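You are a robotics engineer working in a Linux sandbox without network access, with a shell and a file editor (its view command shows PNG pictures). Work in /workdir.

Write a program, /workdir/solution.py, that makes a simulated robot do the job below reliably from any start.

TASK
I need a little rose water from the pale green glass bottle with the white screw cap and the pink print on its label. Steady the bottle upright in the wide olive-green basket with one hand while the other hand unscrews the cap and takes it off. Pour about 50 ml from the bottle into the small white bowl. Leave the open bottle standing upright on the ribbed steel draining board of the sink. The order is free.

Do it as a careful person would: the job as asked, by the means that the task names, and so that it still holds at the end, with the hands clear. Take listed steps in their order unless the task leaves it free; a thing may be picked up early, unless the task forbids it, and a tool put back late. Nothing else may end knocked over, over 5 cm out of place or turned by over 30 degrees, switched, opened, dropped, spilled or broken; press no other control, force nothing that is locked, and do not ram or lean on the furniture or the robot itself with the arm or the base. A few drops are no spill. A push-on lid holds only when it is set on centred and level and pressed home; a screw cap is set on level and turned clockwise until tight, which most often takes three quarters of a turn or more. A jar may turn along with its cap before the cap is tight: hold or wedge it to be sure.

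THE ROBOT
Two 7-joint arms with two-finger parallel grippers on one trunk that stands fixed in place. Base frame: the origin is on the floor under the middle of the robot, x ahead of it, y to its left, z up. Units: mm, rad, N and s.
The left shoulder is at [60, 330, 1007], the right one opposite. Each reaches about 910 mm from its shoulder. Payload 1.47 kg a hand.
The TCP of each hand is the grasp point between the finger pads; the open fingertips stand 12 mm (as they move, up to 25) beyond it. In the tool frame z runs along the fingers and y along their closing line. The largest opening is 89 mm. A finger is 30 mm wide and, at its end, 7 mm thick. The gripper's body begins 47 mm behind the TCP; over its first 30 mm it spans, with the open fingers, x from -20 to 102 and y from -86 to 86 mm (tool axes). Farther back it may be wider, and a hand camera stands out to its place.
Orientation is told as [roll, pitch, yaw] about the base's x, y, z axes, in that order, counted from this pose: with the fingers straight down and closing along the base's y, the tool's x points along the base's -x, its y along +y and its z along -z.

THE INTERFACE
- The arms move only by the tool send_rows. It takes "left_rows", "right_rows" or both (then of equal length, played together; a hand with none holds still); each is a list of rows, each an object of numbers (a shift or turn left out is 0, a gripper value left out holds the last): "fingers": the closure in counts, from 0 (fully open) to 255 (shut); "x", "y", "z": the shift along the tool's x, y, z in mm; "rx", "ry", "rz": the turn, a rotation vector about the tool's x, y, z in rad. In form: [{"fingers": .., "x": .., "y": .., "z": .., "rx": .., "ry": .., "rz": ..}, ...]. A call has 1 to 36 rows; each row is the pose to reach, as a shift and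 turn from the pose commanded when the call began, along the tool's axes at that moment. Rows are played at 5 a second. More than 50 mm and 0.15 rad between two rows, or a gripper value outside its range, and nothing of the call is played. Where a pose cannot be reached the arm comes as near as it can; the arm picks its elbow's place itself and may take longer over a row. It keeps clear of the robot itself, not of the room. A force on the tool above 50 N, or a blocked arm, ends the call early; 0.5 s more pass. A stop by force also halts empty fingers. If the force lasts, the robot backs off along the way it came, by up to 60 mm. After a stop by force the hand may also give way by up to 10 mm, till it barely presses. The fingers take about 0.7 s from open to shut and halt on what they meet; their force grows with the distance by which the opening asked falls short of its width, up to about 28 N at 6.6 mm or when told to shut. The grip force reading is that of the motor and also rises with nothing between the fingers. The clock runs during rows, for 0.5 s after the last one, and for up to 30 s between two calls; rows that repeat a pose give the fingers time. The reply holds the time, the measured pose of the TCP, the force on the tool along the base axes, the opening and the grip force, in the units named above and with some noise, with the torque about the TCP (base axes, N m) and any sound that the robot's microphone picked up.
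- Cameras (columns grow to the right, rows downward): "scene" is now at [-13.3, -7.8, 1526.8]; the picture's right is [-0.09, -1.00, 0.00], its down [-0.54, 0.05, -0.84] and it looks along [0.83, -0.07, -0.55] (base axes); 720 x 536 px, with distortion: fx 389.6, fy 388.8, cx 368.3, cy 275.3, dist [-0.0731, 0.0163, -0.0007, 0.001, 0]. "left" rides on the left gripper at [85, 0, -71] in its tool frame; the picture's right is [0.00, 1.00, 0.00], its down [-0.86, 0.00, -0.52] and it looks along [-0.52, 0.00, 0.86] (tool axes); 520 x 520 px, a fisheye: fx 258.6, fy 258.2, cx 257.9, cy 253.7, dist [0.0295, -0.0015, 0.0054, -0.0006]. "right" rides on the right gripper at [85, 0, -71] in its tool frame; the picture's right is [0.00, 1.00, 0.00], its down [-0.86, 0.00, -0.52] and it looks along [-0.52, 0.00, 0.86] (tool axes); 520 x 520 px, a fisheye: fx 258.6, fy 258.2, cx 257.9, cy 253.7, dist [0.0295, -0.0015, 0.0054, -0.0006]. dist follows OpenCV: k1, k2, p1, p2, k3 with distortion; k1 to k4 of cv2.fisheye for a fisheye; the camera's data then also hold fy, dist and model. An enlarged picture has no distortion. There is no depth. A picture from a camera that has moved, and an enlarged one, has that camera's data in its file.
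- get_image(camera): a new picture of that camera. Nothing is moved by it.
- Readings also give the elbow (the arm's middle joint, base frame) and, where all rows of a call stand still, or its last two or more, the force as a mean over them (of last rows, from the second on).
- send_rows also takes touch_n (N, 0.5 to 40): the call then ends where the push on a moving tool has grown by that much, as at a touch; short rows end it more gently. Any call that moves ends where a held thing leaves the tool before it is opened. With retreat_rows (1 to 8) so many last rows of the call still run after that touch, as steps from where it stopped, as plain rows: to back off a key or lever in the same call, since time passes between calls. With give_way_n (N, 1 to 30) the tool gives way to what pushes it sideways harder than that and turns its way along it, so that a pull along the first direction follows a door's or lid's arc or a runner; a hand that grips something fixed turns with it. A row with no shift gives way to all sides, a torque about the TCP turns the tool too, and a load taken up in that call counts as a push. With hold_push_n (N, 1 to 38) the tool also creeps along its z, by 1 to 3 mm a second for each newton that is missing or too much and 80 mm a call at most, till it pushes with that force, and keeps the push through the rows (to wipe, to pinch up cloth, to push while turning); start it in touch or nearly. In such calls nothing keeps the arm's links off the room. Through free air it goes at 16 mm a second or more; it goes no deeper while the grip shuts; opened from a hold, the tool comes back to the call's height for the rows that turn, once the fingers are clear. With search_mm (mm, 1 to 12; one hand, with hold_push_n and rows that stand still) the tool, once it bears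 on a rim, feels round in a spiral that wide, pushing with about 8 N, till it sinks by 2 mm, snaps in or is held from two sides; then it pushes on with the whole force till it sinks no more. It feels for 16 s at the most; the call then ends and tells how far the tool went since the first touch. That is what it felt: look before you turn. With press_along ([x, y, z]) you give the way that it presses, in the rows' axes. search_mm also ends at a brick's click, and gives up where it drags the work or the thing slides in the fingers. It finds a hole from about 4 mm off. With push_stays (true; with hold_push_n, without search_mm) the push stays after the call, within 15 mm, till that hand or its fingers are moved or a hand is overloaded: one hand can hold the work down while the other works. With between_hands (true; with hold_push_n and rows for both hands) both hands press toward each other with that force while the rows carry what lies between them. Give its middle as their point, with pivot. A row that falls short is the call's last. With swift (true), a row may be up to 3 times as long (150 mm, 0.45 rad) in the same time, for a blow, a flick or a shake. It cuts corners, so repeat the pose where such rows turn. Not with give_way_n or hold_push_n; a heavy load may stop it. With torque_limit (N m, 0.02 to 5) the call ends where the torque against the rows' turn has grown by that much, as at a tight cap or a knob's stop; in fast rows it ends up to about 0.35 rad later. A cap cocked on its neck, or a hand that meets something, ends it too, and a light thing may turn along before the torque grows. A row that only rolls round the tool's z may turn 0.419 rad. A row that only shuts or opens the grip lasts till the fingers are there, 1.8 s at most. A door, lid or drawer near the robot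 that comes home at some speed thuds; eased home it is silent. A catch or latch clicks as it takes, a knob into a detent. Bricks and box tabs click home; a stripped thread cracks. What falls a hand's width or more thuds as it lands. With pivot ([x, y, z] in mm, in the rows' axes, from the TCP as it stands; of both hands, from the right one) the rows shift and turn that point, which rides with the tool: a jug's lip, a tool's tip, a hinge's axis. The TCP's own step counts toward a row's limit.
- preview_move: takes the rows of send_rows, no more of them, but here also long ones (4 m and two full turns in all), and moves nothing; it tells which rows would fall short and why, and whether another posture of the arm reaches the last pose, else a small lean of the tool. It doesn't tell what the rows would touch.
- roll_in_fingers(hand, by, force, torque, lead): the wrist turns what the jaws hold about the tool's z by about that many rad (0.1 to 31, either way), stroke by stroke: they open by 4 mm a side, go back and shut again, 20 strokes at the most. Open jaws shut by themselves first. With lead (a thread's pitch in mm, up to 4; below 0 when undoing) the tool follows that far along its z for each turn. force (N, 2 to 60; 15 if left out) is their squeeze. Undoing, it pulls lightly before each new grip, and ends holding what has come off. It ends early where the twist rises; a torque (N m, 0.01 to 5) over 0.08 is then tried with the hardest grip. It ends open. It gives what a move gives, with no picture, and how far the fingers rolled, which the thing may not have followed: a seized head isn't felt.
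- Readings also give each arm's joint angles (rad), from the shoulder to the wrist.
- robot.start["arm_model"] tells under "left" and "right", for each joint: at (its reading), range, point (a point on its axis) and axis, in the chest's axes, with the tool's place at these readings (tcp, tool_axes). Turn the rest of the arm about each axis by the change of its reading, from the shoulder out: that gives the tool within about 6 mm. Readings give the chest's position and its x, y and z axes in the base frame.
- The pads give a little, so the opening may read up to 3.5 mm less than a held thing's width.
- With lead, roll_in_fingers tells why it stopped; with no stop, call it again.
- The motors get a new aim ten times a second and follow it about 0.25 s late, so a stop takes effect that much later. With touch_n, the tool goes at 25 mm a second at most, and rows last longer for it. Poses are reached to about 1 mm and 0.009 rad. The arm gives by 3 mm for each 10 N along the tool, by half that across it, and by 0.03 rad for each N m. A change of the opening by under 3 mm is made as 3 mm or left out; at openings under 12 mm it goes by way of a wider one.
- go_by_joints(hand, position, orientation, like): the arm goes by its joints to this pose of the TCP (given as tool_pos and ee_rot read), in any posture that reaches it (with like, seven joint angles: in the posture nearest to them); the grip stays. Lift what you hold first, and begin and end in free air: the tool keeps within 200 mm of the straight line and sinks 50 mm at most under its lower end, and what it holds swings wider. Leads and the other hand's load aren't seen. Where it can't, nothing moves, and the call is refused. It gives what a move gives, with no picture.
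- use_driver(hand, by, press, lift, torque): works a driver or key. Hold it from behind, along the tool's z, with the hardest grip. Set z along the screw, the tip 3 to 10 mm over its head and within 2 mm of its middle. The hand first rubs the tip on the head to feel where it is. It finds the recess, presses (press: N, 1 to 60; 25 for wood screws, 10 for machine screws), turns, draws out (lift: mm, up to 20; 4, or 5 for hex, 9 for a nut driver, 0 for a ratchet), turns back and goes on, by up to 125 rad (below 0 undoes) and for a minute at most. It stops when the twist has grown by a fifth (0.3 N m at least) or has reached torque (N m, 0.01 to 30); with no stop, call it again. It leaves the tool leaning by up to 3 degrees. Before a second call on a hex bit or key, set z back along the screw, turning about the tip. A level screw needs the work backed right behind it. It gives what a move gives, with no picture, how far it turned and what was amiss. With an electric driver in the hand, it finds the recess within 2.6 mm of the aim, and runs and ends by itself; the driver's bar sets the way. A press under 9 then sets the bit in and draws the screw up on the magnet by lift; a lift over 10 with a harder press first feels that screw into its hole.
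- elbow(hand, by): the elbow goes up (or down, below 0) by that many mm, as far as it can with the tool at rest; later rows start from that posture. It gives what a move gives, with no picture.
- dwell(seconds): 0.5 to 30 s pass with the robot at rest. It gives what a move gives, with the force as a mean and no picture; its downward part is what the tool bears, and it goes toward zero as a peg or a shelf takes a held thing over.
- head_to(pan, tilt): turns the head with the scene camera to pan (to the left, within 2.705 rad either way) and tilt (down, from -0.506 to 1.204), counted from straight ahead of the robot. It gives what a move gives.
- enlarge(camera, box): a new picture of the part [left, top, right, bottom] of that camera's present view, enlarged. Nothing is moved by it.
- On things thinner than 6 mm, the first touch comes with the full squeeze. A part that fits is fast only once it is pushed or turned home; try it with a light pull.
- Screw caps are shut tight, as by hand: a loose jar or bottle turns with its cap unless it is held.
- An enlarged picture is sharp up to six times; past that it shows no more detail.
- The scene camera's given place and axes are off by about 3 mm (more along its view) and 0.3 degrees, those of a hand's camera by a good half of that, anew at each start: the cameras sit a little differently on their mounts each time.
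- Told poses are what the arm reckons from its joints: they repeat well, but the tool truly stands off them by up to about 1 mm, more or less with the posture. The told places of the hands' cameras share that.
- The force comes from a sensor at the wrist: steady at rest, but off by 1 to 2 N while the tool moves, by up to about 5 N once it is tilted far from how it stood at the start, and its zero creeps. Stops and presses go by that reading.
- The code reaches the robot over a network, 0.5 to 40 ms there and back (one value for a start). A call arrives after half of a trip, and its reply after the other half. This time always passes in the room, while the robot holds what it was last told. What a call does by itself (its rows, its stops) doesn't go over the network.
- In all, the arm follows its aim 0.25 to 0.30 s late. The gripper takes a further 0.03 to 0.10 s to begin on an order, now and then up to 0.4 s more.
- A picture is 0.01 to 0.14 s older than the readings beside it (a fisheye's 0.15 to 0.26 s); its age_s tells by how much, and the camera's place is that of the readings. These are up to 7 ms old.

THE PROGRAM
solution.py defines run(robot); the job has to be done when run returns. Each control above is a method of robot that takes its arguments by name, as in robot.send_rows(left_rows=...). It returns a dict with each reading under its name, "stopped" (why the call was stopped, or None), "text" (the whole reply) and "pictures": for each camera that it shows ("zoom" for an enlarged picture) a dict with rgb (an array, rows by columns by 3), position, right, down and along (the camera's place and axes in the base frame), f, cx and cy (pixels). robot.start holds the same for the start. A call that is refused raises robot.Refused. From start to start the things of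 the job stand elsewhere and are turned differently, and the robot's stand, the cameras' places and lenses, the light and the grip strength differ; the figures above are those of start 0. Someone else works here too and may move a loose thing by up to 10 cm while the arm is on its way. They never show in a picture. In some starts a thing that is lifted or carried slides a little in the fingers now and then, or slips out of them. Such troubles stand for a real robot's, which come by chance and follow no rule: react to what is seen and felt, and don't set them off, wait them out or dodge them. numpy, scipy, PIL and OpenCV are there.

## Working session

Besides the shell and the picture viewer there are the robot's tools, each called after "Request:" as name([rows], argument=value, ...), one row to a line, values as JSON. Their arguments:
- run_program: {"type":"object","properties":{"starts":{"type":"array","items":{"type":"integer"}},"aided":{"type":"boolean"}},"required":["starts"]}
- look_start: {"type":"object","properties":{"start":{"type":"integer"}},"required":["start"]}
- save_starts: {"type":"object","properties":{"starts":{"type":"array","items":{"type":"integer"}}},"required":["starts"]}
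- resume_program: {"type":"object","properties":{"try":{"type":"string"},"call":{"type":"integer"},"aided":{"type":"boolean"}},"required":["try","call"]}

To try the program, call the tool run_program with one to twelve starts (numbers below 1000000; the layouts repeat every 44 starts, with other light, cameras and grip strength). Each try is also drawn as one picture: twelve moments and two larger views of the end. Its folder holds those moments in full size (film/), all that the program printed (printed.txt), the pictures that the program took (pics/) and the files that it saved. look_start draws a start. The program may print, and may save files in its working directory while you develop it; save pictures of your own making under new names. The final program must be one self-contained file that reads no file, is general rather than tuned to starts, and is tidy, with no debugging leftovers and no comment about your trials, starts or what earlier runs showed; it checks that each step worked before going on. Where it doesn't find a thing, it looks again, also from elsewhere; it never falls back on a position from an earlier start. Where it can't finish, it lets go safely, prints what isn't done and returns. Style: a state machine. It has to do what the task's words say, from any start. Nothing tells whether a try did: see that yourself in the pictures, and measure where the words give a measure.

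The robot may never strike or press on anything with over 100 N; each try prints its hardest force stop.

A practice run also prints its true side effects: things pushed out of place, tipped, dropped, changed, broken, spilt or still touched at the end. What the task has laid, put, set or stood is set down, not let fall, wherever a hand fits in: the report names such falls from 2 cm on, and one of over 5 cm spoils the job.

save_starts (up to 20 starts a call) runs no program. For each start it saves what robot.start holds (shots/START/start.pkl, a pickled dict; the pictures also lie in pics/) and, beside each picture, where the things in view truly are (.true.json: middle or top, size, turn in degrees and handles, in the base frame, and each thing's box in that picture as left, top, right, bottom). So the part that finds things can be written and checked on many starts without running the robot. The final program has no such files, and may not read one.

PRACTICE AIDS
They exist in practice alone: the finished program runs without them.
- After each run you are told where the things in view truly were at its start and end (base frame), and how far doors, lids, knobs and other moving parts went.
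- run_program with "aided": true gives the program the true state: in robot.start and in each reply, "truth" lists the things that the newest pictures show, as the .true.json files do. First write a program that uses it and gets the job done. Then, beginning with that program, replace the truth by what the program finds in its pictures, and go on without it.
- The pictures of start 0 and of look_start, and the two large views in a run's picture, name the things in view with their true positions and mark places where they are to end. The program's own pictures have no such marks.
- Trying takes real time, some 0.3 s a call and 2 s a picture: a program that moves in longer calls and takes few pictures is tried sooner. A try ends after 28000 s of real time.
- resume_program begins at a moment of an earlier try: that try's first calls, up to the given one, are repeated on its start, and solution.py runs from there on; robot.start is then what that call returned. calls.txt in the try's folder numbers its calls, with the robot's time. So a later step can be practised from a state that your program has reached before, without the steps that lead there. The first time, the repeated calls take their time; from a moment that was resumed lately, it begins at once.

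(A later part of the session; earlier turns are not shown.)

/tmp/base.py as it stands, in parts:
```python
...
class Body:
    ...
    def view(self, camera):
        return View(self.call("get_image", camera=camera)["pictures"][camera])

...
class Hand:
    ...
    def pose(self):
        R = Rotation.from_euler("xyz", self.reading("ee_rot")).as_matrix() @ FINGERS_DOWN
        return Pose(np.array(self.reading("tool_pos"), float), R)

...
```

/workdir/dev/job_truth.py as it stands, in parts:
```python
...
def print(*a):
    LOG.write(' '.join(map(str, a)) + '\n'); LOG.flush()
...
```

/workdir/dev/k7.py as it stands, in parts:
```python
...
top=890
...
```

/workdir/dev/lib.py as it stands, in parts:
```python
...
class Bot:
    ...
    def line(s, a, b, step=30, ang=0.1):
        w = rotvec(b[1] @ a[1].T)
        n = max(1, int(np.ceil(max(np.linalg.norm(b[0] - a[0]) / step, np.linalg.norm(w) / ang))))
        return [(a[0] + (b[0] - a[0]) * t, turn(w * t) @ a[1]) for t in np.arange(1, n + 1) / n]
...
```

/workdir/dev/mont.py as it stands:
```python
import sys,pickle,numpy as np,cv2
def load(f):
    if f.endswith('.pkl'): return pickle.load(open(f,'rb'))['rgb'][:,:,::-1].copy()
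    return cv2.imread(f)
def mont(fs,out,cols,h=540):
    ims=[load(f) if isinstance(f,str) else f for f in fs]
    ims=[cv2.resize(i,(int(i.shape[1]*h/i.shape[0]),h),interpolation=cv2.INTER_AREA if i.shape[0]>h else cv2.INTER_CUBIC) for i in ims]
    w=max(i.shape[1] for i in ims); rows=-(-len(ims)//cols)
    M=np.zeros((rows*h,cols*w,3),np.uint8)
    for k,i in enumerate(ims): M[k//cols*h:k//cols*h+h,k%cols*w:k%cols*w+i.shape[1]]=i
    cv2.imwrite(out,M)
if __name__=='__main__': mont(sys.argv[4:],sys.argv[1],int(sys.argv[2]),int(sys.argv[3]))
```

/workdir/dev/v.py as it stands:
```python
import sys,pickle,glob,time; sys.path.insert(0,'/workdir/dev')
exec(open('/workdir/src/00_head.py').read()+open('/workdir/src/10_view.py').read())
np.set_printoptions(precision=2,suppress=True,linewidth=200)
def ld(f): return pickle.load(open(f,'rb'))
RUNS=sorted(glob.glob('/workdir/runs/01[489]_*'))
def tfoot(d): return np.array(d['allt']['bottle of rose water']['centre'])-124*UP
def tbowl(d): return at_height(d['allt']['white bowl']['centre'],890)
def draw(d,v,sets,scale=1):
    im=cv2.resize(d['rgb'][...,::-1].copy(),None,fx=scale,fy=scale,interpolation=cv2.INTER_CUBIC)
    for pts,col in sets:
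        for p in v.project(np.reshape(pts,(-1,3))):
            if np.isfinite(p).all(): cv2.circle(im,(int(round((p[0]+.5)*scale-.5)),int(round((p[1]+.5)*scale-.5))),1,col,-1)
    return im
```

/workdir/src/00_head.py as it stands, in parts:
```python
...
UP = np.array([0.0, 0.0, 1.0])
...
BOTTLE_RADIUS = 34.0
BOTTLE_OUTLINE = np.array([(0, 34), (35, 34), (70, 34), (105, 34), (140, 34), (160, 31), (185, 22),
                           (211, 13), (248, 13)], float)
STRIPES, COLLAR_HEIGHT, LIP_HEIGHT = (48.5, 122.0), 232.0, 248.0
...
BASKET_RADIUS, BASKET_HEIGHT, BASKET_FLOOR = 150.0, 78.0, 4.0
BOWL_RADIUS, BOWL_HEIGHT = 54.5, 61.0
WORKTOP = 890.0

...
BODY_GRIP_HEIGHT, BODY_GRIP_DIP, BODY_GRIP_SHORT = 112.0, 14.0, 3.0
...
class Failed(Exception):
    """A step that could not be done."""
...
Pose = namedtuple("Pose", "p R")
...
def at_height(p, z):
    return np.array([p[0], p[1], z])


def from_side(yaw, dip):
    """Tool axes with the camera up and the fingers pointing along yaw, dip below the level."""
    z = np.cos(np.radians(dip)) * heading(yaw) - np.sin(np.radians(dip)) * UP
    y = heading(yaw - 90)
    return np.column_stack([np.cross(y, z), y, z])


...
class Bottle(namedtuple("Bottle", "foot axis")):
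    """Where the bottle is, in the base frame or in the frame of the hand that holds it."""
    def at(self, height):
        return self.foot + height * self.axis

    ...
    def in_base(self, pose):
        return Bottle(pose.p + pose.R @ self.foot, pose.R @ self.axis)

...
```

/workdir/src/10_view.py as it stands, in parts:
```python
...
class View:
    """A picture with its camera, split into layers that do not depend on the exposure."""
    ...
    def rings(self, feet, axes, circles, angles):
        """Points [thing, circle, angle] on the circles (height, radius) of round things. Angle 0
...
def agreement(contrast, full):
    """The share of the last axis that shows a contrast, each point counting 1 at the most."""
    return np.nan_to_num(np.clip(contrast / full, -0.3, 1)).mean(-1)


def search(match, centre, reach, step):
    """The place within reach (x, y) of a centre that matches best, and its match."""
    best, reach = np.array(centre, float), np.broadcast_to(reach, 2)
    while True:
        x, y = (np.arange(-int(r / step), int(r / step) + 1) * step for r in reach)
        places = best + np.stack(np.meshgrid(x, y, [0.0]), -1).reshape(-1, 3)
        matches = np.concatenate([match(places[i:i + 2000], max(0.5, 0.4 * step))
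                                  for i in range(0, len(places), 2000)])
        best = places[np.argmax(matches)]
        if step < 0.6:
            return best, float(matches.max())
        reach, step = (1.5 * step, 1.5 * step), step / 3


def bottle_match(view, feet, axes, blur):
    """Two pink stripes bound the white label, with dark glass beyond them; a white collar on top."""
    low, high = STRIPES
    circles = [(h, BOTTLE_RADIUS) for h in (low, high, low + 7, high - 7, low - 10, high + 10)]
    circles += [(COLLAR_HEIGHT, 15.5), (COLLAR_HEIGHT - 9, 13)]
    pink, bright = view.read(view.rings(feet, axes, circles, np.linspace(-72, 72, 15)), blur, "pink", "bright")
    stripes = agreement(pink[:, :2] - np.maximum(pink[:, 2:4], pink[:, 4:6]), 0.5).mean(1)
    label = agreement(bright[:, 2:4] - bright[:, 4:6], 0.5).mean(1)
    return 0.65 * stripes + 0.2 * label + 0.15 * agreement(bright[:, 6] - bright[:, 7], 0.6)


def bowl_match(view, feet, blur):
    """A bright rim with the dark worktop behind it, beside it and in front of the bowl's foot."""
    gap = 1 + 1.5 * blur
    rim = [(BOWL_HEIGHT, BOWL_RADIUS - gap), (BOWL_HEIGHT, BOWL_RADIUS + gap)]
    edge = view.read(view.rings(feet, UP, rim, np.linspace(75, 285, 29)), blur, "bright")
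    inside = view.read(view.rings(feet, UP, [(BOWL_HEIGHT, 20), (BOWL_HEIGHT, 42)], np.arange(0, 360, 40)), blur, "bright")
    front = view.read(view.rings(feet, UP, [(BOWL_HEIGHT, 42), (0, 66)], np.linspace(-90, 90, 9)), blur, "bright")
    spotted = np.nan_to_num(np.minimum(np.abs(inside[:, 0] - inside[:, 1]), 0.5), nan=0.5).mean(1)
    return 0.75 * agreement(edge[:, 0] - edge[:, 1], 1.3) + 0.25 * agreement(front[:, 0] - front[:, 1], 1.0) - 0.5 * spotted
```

View /tmp/m1.png

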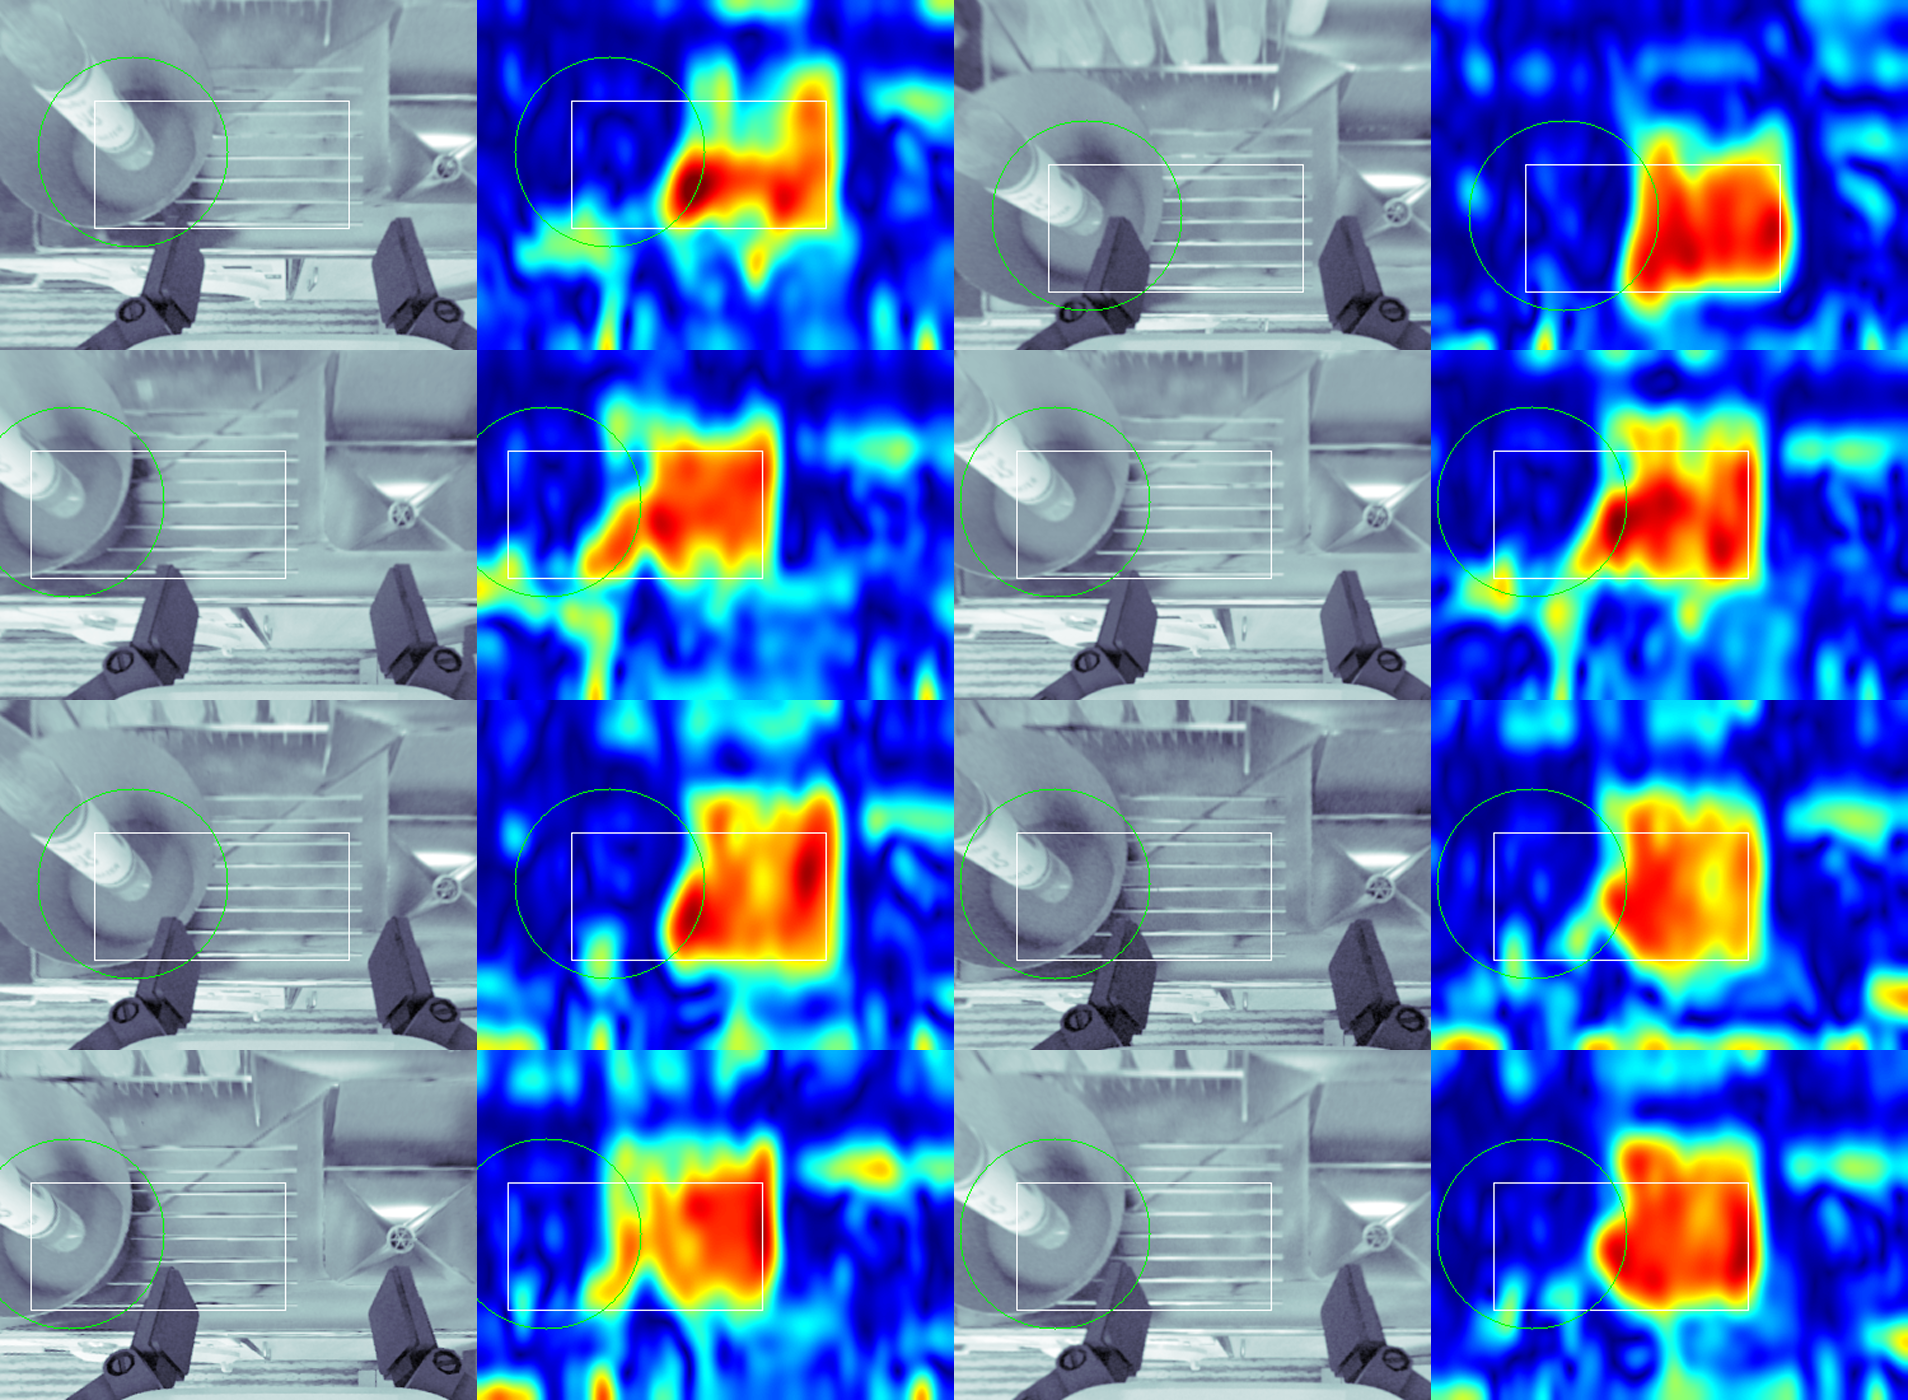

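```bash
cd /workdir; python3 - <<'EOF'
s=open('src/10_view.py').read()
a=s.index('def search(')
s=s[:a]+'''def search(match, centre, reach, step):
    """The three numbers within reach of a centre that match best, and their match."""
    best, reach = np.array(centre, float), np.array(reach, float)
    while True:
        grid = [np.arange(-int(r / step), int(r / step) + 1) * step for r in reach]
        trials = best + np.stack(np.meshgrid(*grid), -1).reshape(-1, 3)
        matches = np.concatenate([match(trials[i:i + 2000], max(0.3, 0.4 * step))
                                  for i in range(0, len(trials), 2000)])
        best = trials[np.argmax(matches)]
        if step < 0.5:
            return best, float(matches.max())
        reach, step = 1.4 * step * (reach > 0), step / 3


def bottle_match(view, feet, blur, axes=UP):
    """Two pink stripes bound the white label, with dark glass beyond them; a white collar on top."""
    low, high = STRIPES
    circles = [(h, BOTTLE_RADIUS) for h in (low, high, low + 7, high - 7, low - 10, high + 10)]
    circles += [(COLLAR_HEIGHT, 15.5), (COLLAR_HEIGHT - 9, 13)]
    pink, bright = view.read(view.rings(feet, axes, circles, np.linspace(-72, 72, 15)), blur, "pink", "bright")
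    stripes = agreement(pink[:, :2] - np.maximum(pink[:, 2:4], pink[:, 4:6]), 0.5).mean(1)
    label = agreement(bright[:, 2:4] - bright[:, 4:6], 0.5).mean(1)
    return 0.65 * stripes + 0.2 * label + 0.15 * agreement(bright[:, 6] - bright[:, 7], 0.6)


def bowl_match(view, feet, blur):
    """A bright rim with the dark worktop behind it, beside it and in front of the bowl's foot."""
    gap = 0.5 + 1.5 * blur
    rim = [(BOWL_HEIGHT, BOWL_RADIUS - gap), (BOWL_HEIGHT, BOWL_RADIUS + gap)]
    edge = view.read(view.rings(feet, UP, rim, np.linspace(80, 280, 41)), blur, "bright")
    inside = view.read(view.rings(feet, UP, [(BOWL_HEIGHT, 20), (BOWL_HEIGHT, 42)], np.arange(0, 360, 40)), 2.0, "bright")
    front = view.read(view.rings(feet, UP, [(BOWL_HEIGHT, 42), (0, 66)], np.linspace(-90, 90, 9)), 2.0, "bright")
    spotted = np.nan_to_num(np.minimum(np.abs(inside[:, 0] - inside[:, 1]), 0.5), nan=0.5).mean(1)
    return 0.75 * agreement(edge[:, 0] - edge[:, 1], 1.3) + 0.25 * agreement(front[:, 0] - front[:, 1], 1.0) - 0.5 * spotted


def basket_match(view, feet, blur):
    """Olive green all over within the rim, and not beyond it."""
    gap = 3 + 1.5 * blur
    circles = [(BASKET_HEIGHT, r) for r in (BASKET_RADIUS - gap, BASKET_RADIUS + gap, 100)]
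    olive = view.read(view.rings(feet, UP, circles, np.arange(0, 360, 9)), blur, "olive")
    return 0.8 * agreement(olive[:, 0] - olive[:, 1], 0.25) + 0.2 * agreement(olive[:, 2] - 0.1, 0.15)


def fit_held(view, pose, held):
    """Where a bottle sits in the fingers, and its match. Between flat pads it can only slide
    along itself, slide along the fingers and lean about their closing line."""
    across = np.cross(held.axis, [0.0, 1.0, 0.0])

    def varied(changes):
        slide, shift, lean = np.atleast_2d(changes).T[:, :, None]
        axes = np.cos(lean / BODY_GRIP_HEIGHT) * held.axis + np.sin(lean / BODY_GRIP_HEIGHT) * across
        return held.at(BODY_GRIP_HEIGHT - slide) + shift * across - BODY_GRIP_HEIGHT * axes, axes

    def match(changes, blur):
        feet, axes = varied(changes)
        return bottle_match(view, pose.p + feet @ pose.R.T, blur, axes @ pose.R.T)

    best, quality = search(match, (30, 0, 0), (54, 18, 42), 3.0)
    return Bottle(*(v[0] for v in varied(best))), quality


def ribbed_area(view, step=2.0):
    """Points of the worktop that show the draining board's ribs, and how far inside them each is."""
    x, y = np.arange(450, 1100, step), np.arange(-750, 250, step)
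    points = np.stack(np.meshgrid(x, y, [WORKTOP], indexing="ij"), -1)[:, :, 0]
    bright = np.nan_to_num(view.read(points, 1.0, "bright"))
    lines = ndimage.gaussian_filter1d(bright - ndimage.median_filter(bright, (11, 1)), 8 / step, axis=1)
    waves = np.sqrt(np.minimum(np.abs(lines), 0.25)) * np.exp(2j * np.pi * x / RIB_PITCH)[:, None]
    depth = ndimage.distance_transform_edt(np.abs(ndimage.gaussian_filter(waves, (30 / step, 12 / step))) > 0.045)
    patches, _ = ndimage.label(depth > 20 / step)
    inside = (patches == patches.flat[np.argmax(depth)]) & (patches > 0)
    return points[inside], step * depth[inside]


class Gauge:
    """Reads how much is in the bowl from how far up its wall the water's blue tint reaches."""
    STEP, TINT = 0.25, 0.025

    def __init__(self, empty, foot):
        heights = np.arange(BOWL_WALL[0, 0], 48, self.STEP)
        radii = np.interp(heights, *BOWL_WALL.T)
        self.volumes = np.r_[0, np.cumsum(np.pi * radii ** 2 * self.STEP)] / 1000
        self.eye, rim = empty.position, foot + BOWL_HEIGHT * UP
        self.wall = empty.rings(foot[None], UP, np.c_[heights, radii], np.arange(0, 360, 4))[0]
        at_rim = self.wall + (self.eye - self.wall) * (rim - self.wall)[..., 2:] / (self.eye - self.wall)[..., 2:]
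        self.dry, bright = empty.read(self.wall, 0.4, "blue", "bright")
        self.open = (np.linalg.norm(at_rim - rim, axis=-1) < BOWL_RADIUS - 5) & (bright > np.nanmedian(bright) - 0.6)

    def in_sight(self, bottle):
        """The points of the wall that neither the rim nor the bottle hides."""
        heights = np.arange(40, LIP_HEIGHT, 8.0)
        centres, radii = bottle.at(heights[:, None]) - self.eye, np.interp(heights, *BOTTLE_OUTLINE.T)
        rays = (self.wall - self.eye) / np.linalg.norm(self.wall - self.eye, axis=-1, keepdims=True)
        return self.open & ((centres ** 2).sum(1) - (rays @ centres.T) ** 2 > (radii + 8) ** 2).all(-1)

    def read(self, view, bottles):
        """The millilitres in the bowl. bottles: where the bottle is now and was in the empty view."""
        seen = np.all([self.in_sight(bottle) for bottle in bottles], 0)
        columns = seen[24:120].mean(0) > 0.9
        if columns.sum() < 8:
            raise Failed("the inside of the bowl is hidden")
        tint = np.where(seen, view.read(self.wall, 0.4, "blue") - self.dry, np.nan)
        wet = np.nancumsum(np.clip(tint - np.nanmedian(tint[-30:]) - self.TINT, -self.TINT, self.TINT)[:, columns], 0)
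        return float(np.median(self.volumes[np.vstack([np.full(columns.sum(), 2 * self.TINT), wet]).argmax(0)]))
'''
open('src/10_view.py','w').write(s)
s=open('src/00_head.py').read()
s=s.replace('''BOWL_RADIUS, BOWL_HEIGHT = 54.5, 61.0
WORKTOP = 890.0''','''BOWL_RADIUS, BOWL_HEIGHT = 54.3, 61.0
BOWL_WALL = np.array([(3, 22.4), (11, 29.2), (20, 35.9), (27.5, 41.3), (40, 46.5), (61, 52)])
WORKTOP, RIB_PITCH = 890.0, 35.0''')
open('src/00_head.py','w').write(s)
EOF
cd dev; cat > t9.py <<'EOF'
from v import *
import re,os
from functools import partial
def stat(name,out,t0):
    out=np.array(out); print(name,len(out),'mean',out.mean(0),'sd',out.std(0),'max',np.abs(out).max(0)[:-1],'minscore',out[:,-1].min().round(2),'t',round((time.time()-t0)/len(out),2))
if 'b' in sys.argv[1]:
 for tag,reach,step in (('a0_scene',(330,450,0),12),('a0_right',(330,450,0),12),('f0_right',(130,130,0),8),('f1_left',(130,130,0),8),('g150_right',(130,130,0),8),('c0_scene',(130,130,0),8),('h0_scene',(130,130,0),8)):
    out=[];t0=time.time()
    for r in RUNS:
        if not glob.glob(r+'/'+tag+'.pkl'): continue
        d=ld(r+'/'+tag+'.pkl'); v=View(d); c=at_height(tfoot(ld(r+'/a0_scene.pkl')),890); c0=np.array([780,0,890.]) if reach[0]==330 else c+[21,-13,0]
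        p,m=search(partial(basket_match,v),c0,reach,step); out.append([*(p-c)[:2],m])
    stat('basket '+tag,out,t0)
if 'h' in sys.argv[1]:
 for tag,hand in (('f0_right','left'),('e60_right','left'),('e84_right','left'),('q1_right','left'),('d2_right','left'),('c0_scene','left'),('h0_scene','rightp')):
    out=[];t0=time.time()
    for r in RUNS[4:]:
        if not glob.glob(r+'/'+tag+'.pkl'): continue
        d=ld(r+'/'+tag+'.pkl'); v=View(d); pose=Pose(*d[hand]); R=from_side(0,14)
        held=Bottle(R.T@(-112*UP)+[0,0,3],R.T@UP); b,m=fit_held(v,pose,held); T=d['allt']['bottle of rose water']
        e=pose.R.T@(b.in_base(pose).at(124)-T['centre']); out.append([*e,b.in_base(pose).tilt-T['tilt'],np.degrees(np.arcsin(np.cross(held.axis,b.axis)[1])),m])
    stat('held '+tag,out,t0)
    if tag in ('f0_right','e84_right','e60_right'): print(np.array(out).T)
if 'r' in sys.argv[1]:
  for r in RUNS:
    d=ld(r+'/a0_right.pkl'); t0=time.time(); P,D=ribbed_area(View(d)); C=tfoot(d); print(r[-7:],(P.min(0)-C)[:2],(P.max(0)-C)[:2],D.max().round(),(P[D.argmax()]-C)[:2],round(time.time()-t0,2))
if 'g' in sys.argv[1]:
  for r in RUNS[4:]:
    d=ld(glob.glob(r+'/e84_right_z*.pkl')[0]); ref=View(d); R=from_side(0,14); held=Bottle(R.T@(-112*UP)+[0,0,3],R.T@UP)
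    foot,m=search(partial(bowl_match,ref),tbowl(d),(15,15,0),3); G=Gauge(ref,foot); b0=held.in_base(Pose(*d['left']))
    fs=sorted(glob.glob(r+'/p*_right_z*.pkl')+glob.glob(r+'/q*_right_z*.pkl'),key=lambda f:int(re.search(r'_z(\d+)',f).group(1))); V=[];t0=time.time()
    for f in fs:
        e=ld(f)
        try: V.append(round(G.read(View(e),[b0,held.in_base(Pose(*e['left']))])))
        except Failed: V.append(None)
    print(r[-7:],(foot-ld('/tmp/bowl.pkl')[r][0])[:2],round(m,2),(G.in_sight(b0)[24:120].mean(0)>0.9).sum(),V,round((time.time()-t0)/len(fs),2))
EOF
time python3 t9.py bhrg
```

```text
basket a0_scene 16 mean [0.43 1.4  0.39] sd [5.6  3.27 0.03] max [14.44  6.67] minscore 0.33 t 0.05
basket a0_right 16 mean [-4.68 -4.74  0.39] sd [7.73 8.93 0.05] max [27.56 25.56] minscore 0.3 t 0.05
basket f0_right 16 mean [0.94 1.98 0.34] sd [2.83 1.56 0.02] max [7.15 5.07] minscore 0.3 t 0.02
basket f1_left 16 mean [ 3.43 -0.89  0.47] sd [3.86 3.04 0.03] max [9.52 7.37] minscore 0.41 t 0.02
basket g150_right 16 mean [-2.31  0.31  0.42] sd [4.77 3.62 0.02] max [11.    8.26] minscore 0.37 t 0.02
basket c0_scene 16 mean [-7.63 -2.61  0.15] sd [26.35 22.03  0.07] max [108.19  85.  ] minscore 0.04 t 0.03
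basket h0_scene 14 mean [1.13 1.46 0.43] sd [4.32 3.31 0.03] max [13.3   8.33] minscore 0.37 t 0.03
held f0_right 12 mean [ 0.92 -0.   -1.36  0.37  2.81  0.29] sd [2.61 0.69 1.53 0.35 2.03 0.03] max [5.4  1.4  3.72 0.88 8.36] minscore 0.25 t 0.16
[[-3.8   0.56  2.81  1.43  4.24 -1.07 -2.73  2.49 -0.77  0.3   2.14  5.4 ]
 [ 0.64  0.39 -0.54  0.07  0.03  0.18 -0.96  0.42  0.12 -1.09 -0.71  1.4 ]
 [ 1.27  0.32 -0.82 -2.52 -3.72 -0.   -3.59 -2.52 -0.91 -0.8  -0.36 -2.61]
 [ 0.83 -0.16  0.27  0.35  0.49  0.26  0.19  0.57  0.86  0.88 -0.2   0.15]
 [ 2.39  8.36  1.71  1.71  1.88  1.71  1.36  2.05  2.22  2.39  5.97  2.05]
 [ 0.27  0.27  0.32  0.36  0.27  0.31  0.25  0.29  0.3   0.31  0.3   0.28]]
held e60_right 12 mean [-1.14 -0.04 -3.56  0.19  1.8   0.54] sd [2.3  0.48 2.77 0.34 2.02 0.1 ] max [6.16 0.88 9.43 0.53 4.95] minscore 0.42 t 0.19
[[-2.93 -0.37 -1.96 -2.02 -0.8  -4.11 -6.16  0.01  0.29  1.77  0.95  1.63]
 [-0.13  0.48 -0.58  0.07 -0.05  0.19 -0.84  0.45 -0.5  -0.45 -0.05  0.88]
 [-2.05 -1.34  0.98 -7.18 -9.43 -1.17 -4.06 -5.24 -5.53 -1.66 -3.16 -2.93]
 [ 0.45 -0.2   0.53  0.5   0.47  0.43  0.41  0.21 -0.37 -0.31  0.42 -0.23]
 [ 4.95  3.07  1.36 -1.19 -2.22  3.07  1.36 -0.17  3.92  2.9   2.56  2.05]
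 [ 0.47  0.49  0.57  0.52  0.42  0.68  0.49  0.46  0.55  0.59  0.76  0.46]]
held e84_right 12 mean [-27.81  -0.11  -0.83   0.28   3.08   0.32] sd [31.04  0.64 13.    0.38 10.62  0.18] max [80.1   1.32 25.98  0.74 23.7 ] minscore 0.18 t 0.18
[[ -8.96 -54.08 -69.66 -51.82 -80.1   -2.46  -3.24 -49.85   0.26  17.14   1.94 -32.87]
 [  0.44   0.62  -1.32   0.35  -0.43   0.75  -0.86  -0.25   0.43  -0.49  -0.8    0.23]
 [-17.25   7.57  20.98  -3.06  21.69  -1.33  -0.2    0.47  -3.39 -25.98  -1.1   -8.37]
 [  0.23  -0.32   0.49   0.74   0.44   0.46   0.55   0.7   -0.35  -0.21   0.55   0.05]
 [  9.21  -4.77   3.41  -7.5   23.7    2.39   0.34  -5.97   2.73  23.19   2.05 -11.77]
 [  0.19   0.2    0.23   0.19   0.26   0.64   0.37   0.18   0.46   0.2    0.69   0.21]]
held q1_right 12 mean [-2.09  0.08 -5.59  0.08  1.11  0.52] sd [2.23 0.59 4.29 0.4  2.92 0.11] max [ 6.51  0.84 13.25  0.81  5.29] minscore 0.4 t 0.19
held d2_right 12 mean [ 0.86 -0.24  0.54  2.29 -0.16  0.3 ] sd [2.87 0.68 3.4  2.49 2.86 0.04] max [5.38 1.66 7.45 8.96 7.33] minscore 0.21 t 0.19
held c0_scene 12 mean [ 1.   -0.17  1.7   5.07 -4.96  0.24] sd [2.42 0.46 8.   5.14 5.26 0.04] max [ 4.93  1.33 17.72 13.16 13.13] minscore 0.17 t 0.18
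held h0_scene 10 mean [0.04 0.05 1.39 0.58 0.27 0.22] sd [3.25 0.55 6.56 0.32 0.63 0.06] max [ 6.73  0.98 11.94  1.17  1.36] minscore 0.14 t 0.19
_start4 [-110. -336.] [ 84. -76.] 91.0 [ -26. -266.] 0.07
_start1 [-176. -338.] [114. -96.] 88.0 [ -40. -268.] 0.07
start19 [-140. -340.] [ 116. -112.] 106.0 [  -8. -252.] 0.07
start25 [-118. -344.] [114. -70.] 104.0 [  -6. -258.] 0.07
start10 [-152. -342.] [122. -72.] 114.0 [ -22. -246.] 0.07
start11 [-134. -342.] [ 132. -104.] 123.0 [ -20. -238.] 0.07
start12 [-142. -344.] [ 130. -114.] 122.0 [ -20. -240.] 0.07
start13 [-114. -346.] [128. -80.] 114.0 [  16. -250.] 0.08
_start2 [-120. -344.] [ 138. -114.] 118.0 [  -4. -246.] 0.07
start28 [-136. -348.] [ 136. -104.] 108.0 [ -34. -258.] 0.07
_start3 [-132. -342.] [ 126. -138.] 104.0 [ -22. -256.] 0.07
_start5 [-128. -342.] [ 142. -124.] 104.0 [ -14. -256.] 0.07
_start6 [-116. -350.] [ 130. -152.] 98.0 [  34. -266.] 0.07
_start7 [-146. -352.] [ 128. -120.] 123.0 [ -24. -242.] 0.06
_start8 [-130. -346.] [ 130. -116.] 115.0 [ -16. -232.] 0.06
_start9 [-134. -340.] [130. -88.] 102.0 [ -40. -252.] 0.06
start10 [ 0.33 -0.1 ] 0.55 23 [0, 0, 21, 30, 31, 35, 38, 41, 41, 42, 44, 68, 76, 80, 74, 68] 0.02
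start11 [ 0.23 -0.33] 0.68 23 [0, 39, 55, 71, 86, 0] 0.01
start12 [0.33 0.  ] 0.54 23 [0, 0, 19, 22, 31, 37, 41, 40, 42, 42, 43, 52, 52] 0.01
start13 [ 0.1  -0.23] 0.59 21 [0, 24, 50, 68, 80, 87, 84] 0.01
_start2 [-0.23  0.43] 0.71 20 [0, 0, 22, 30, 31, 35, 36, 42, 42, 44, 44, 45, 54, 0] 0.02
start28 [ 0.33 -0.1 ] 0.46 21 [6, 13, 29, 41, 48, 50, 52, 61, 58, 62, 68, 66] 0.01
_start3 [0.1  0.33] 0.67 20 [16, 38, 53, 70, 82, 88, 90, 88] 0.02
_start5 [-0.1  0. ] 0.53 21 [0, 18, 35, 45, 52, 54, 66, 66] 0.01
_start6 [ 0.1 -0.2] 0.5 26 [0, 19, 32, 42, 45, 51, 54, 54, 58, 59, 61, 73, 71] 0.01
_start7 [ 0.23 -0.33] 0.56 25 [0, 17, 33, 46, 48, 65, 68, 75, 74] 0.01
_start8 [ 0.33 -0.8 ] 0.55 27 [0, 12, 34, 44, 50, 54, 59, 58, 71, 69] 0.01
_start9 [ 0.47 -0.23] 0.53 20 [0, 6, 17, 22, 28, 31, 35, 36, 36, 36, 50, 63, 74, 80, 75, 35] 0.01
real	0m22.184s
user	0m20.153s
sys	0m2.477s
```

```bash
cd /workdir/dev; cat > t10.py <<'EOF'
from v import *
import mont
r=RUNS[6]
for t in ('bgrip_left','d2_right','f0_right'):
    d=ld(r+'/%s.pkl'%t); p=Pose(*d['left']); print(t,np.degrees(np.arcsin(-p.R[2,2])),p.R[2,1],d['allt']['bottle of rose water'])
R=from_side(0,14); held=Bottle(R.T@(-112*UP)+[0,0,3],R.T@UP); b,m=fit_held(View(d),p,held); print(held,b,b.in_base(p),b.in_base(p).tilt)
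ims=[]
for f in (RUNS[6]+'/f0_right.pkl',RUNS[4]+'/e60_right.pkl',glob.glob(RUNS[4]+'/e84_right_z*')[0],RUNS[7]+'/b75_left.pkl'):
    v=View(ld(f))
    for l,lo,hi in (('pink',-0.4,0.4),('olive',-0.1,0.5)):
        ims.append(cv2.applyColorMap(np.clip((cv2.GaussianBlur(v.layers[l],(0,0),0.7)-lo)/(hi-lo)*255,0,255).astype(np.uint8),cv2.COLORMAP_JET))
mont.mont(ims,'/tmp/m1.png',4,500)
EOF
python3 t10.py
```

```text
bgrip_left 14.025617455528623 -0.0012117885947691698 {'name': 'bottle of rose water', 'centre': [760.0, -60.0, 1018.0], 'size': [68.0, 68.0, 248.0], 'yaw': -90.0, 'tilt': 0, 'foot_top_z': [894.0, 1142.0]}
d2_right 15.28602164261767 0.001581845305926921 {'name': 'bottle of rose water', 'centre': [762.0, -61.0, 1117.0], 'size': [68.0, 68.0, 248.0], 'yaw': -89.0, 'tilt': 0, 'foot_top_z': [993.0, 1241.0]}
f0_right 15.514341403162348 0.00320990890438716 {'name': 'bottle of rose water', 'centre': [759.0, -58.0, 1048.0], 'size': [68.0, 68.0, 248.0], 'yaw': -90.0, 'tilt': 0, 'foot_top_z': [924.0, 1172.0]}
Bottle(foot=array([-108.67,    0.  ,   30.1 ]), axis=array([ 0.97,  0.  , -0.24])) Bottle(foot=array([-105.47,    0.  ,   33.08]), axis=array([ 0.96,  0.  , -0.27])) Bottle(foot=array([759.39, -58.11, 926.92]), axis=array([-0.,  0.,  1.])) 0.2650135880091303
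```

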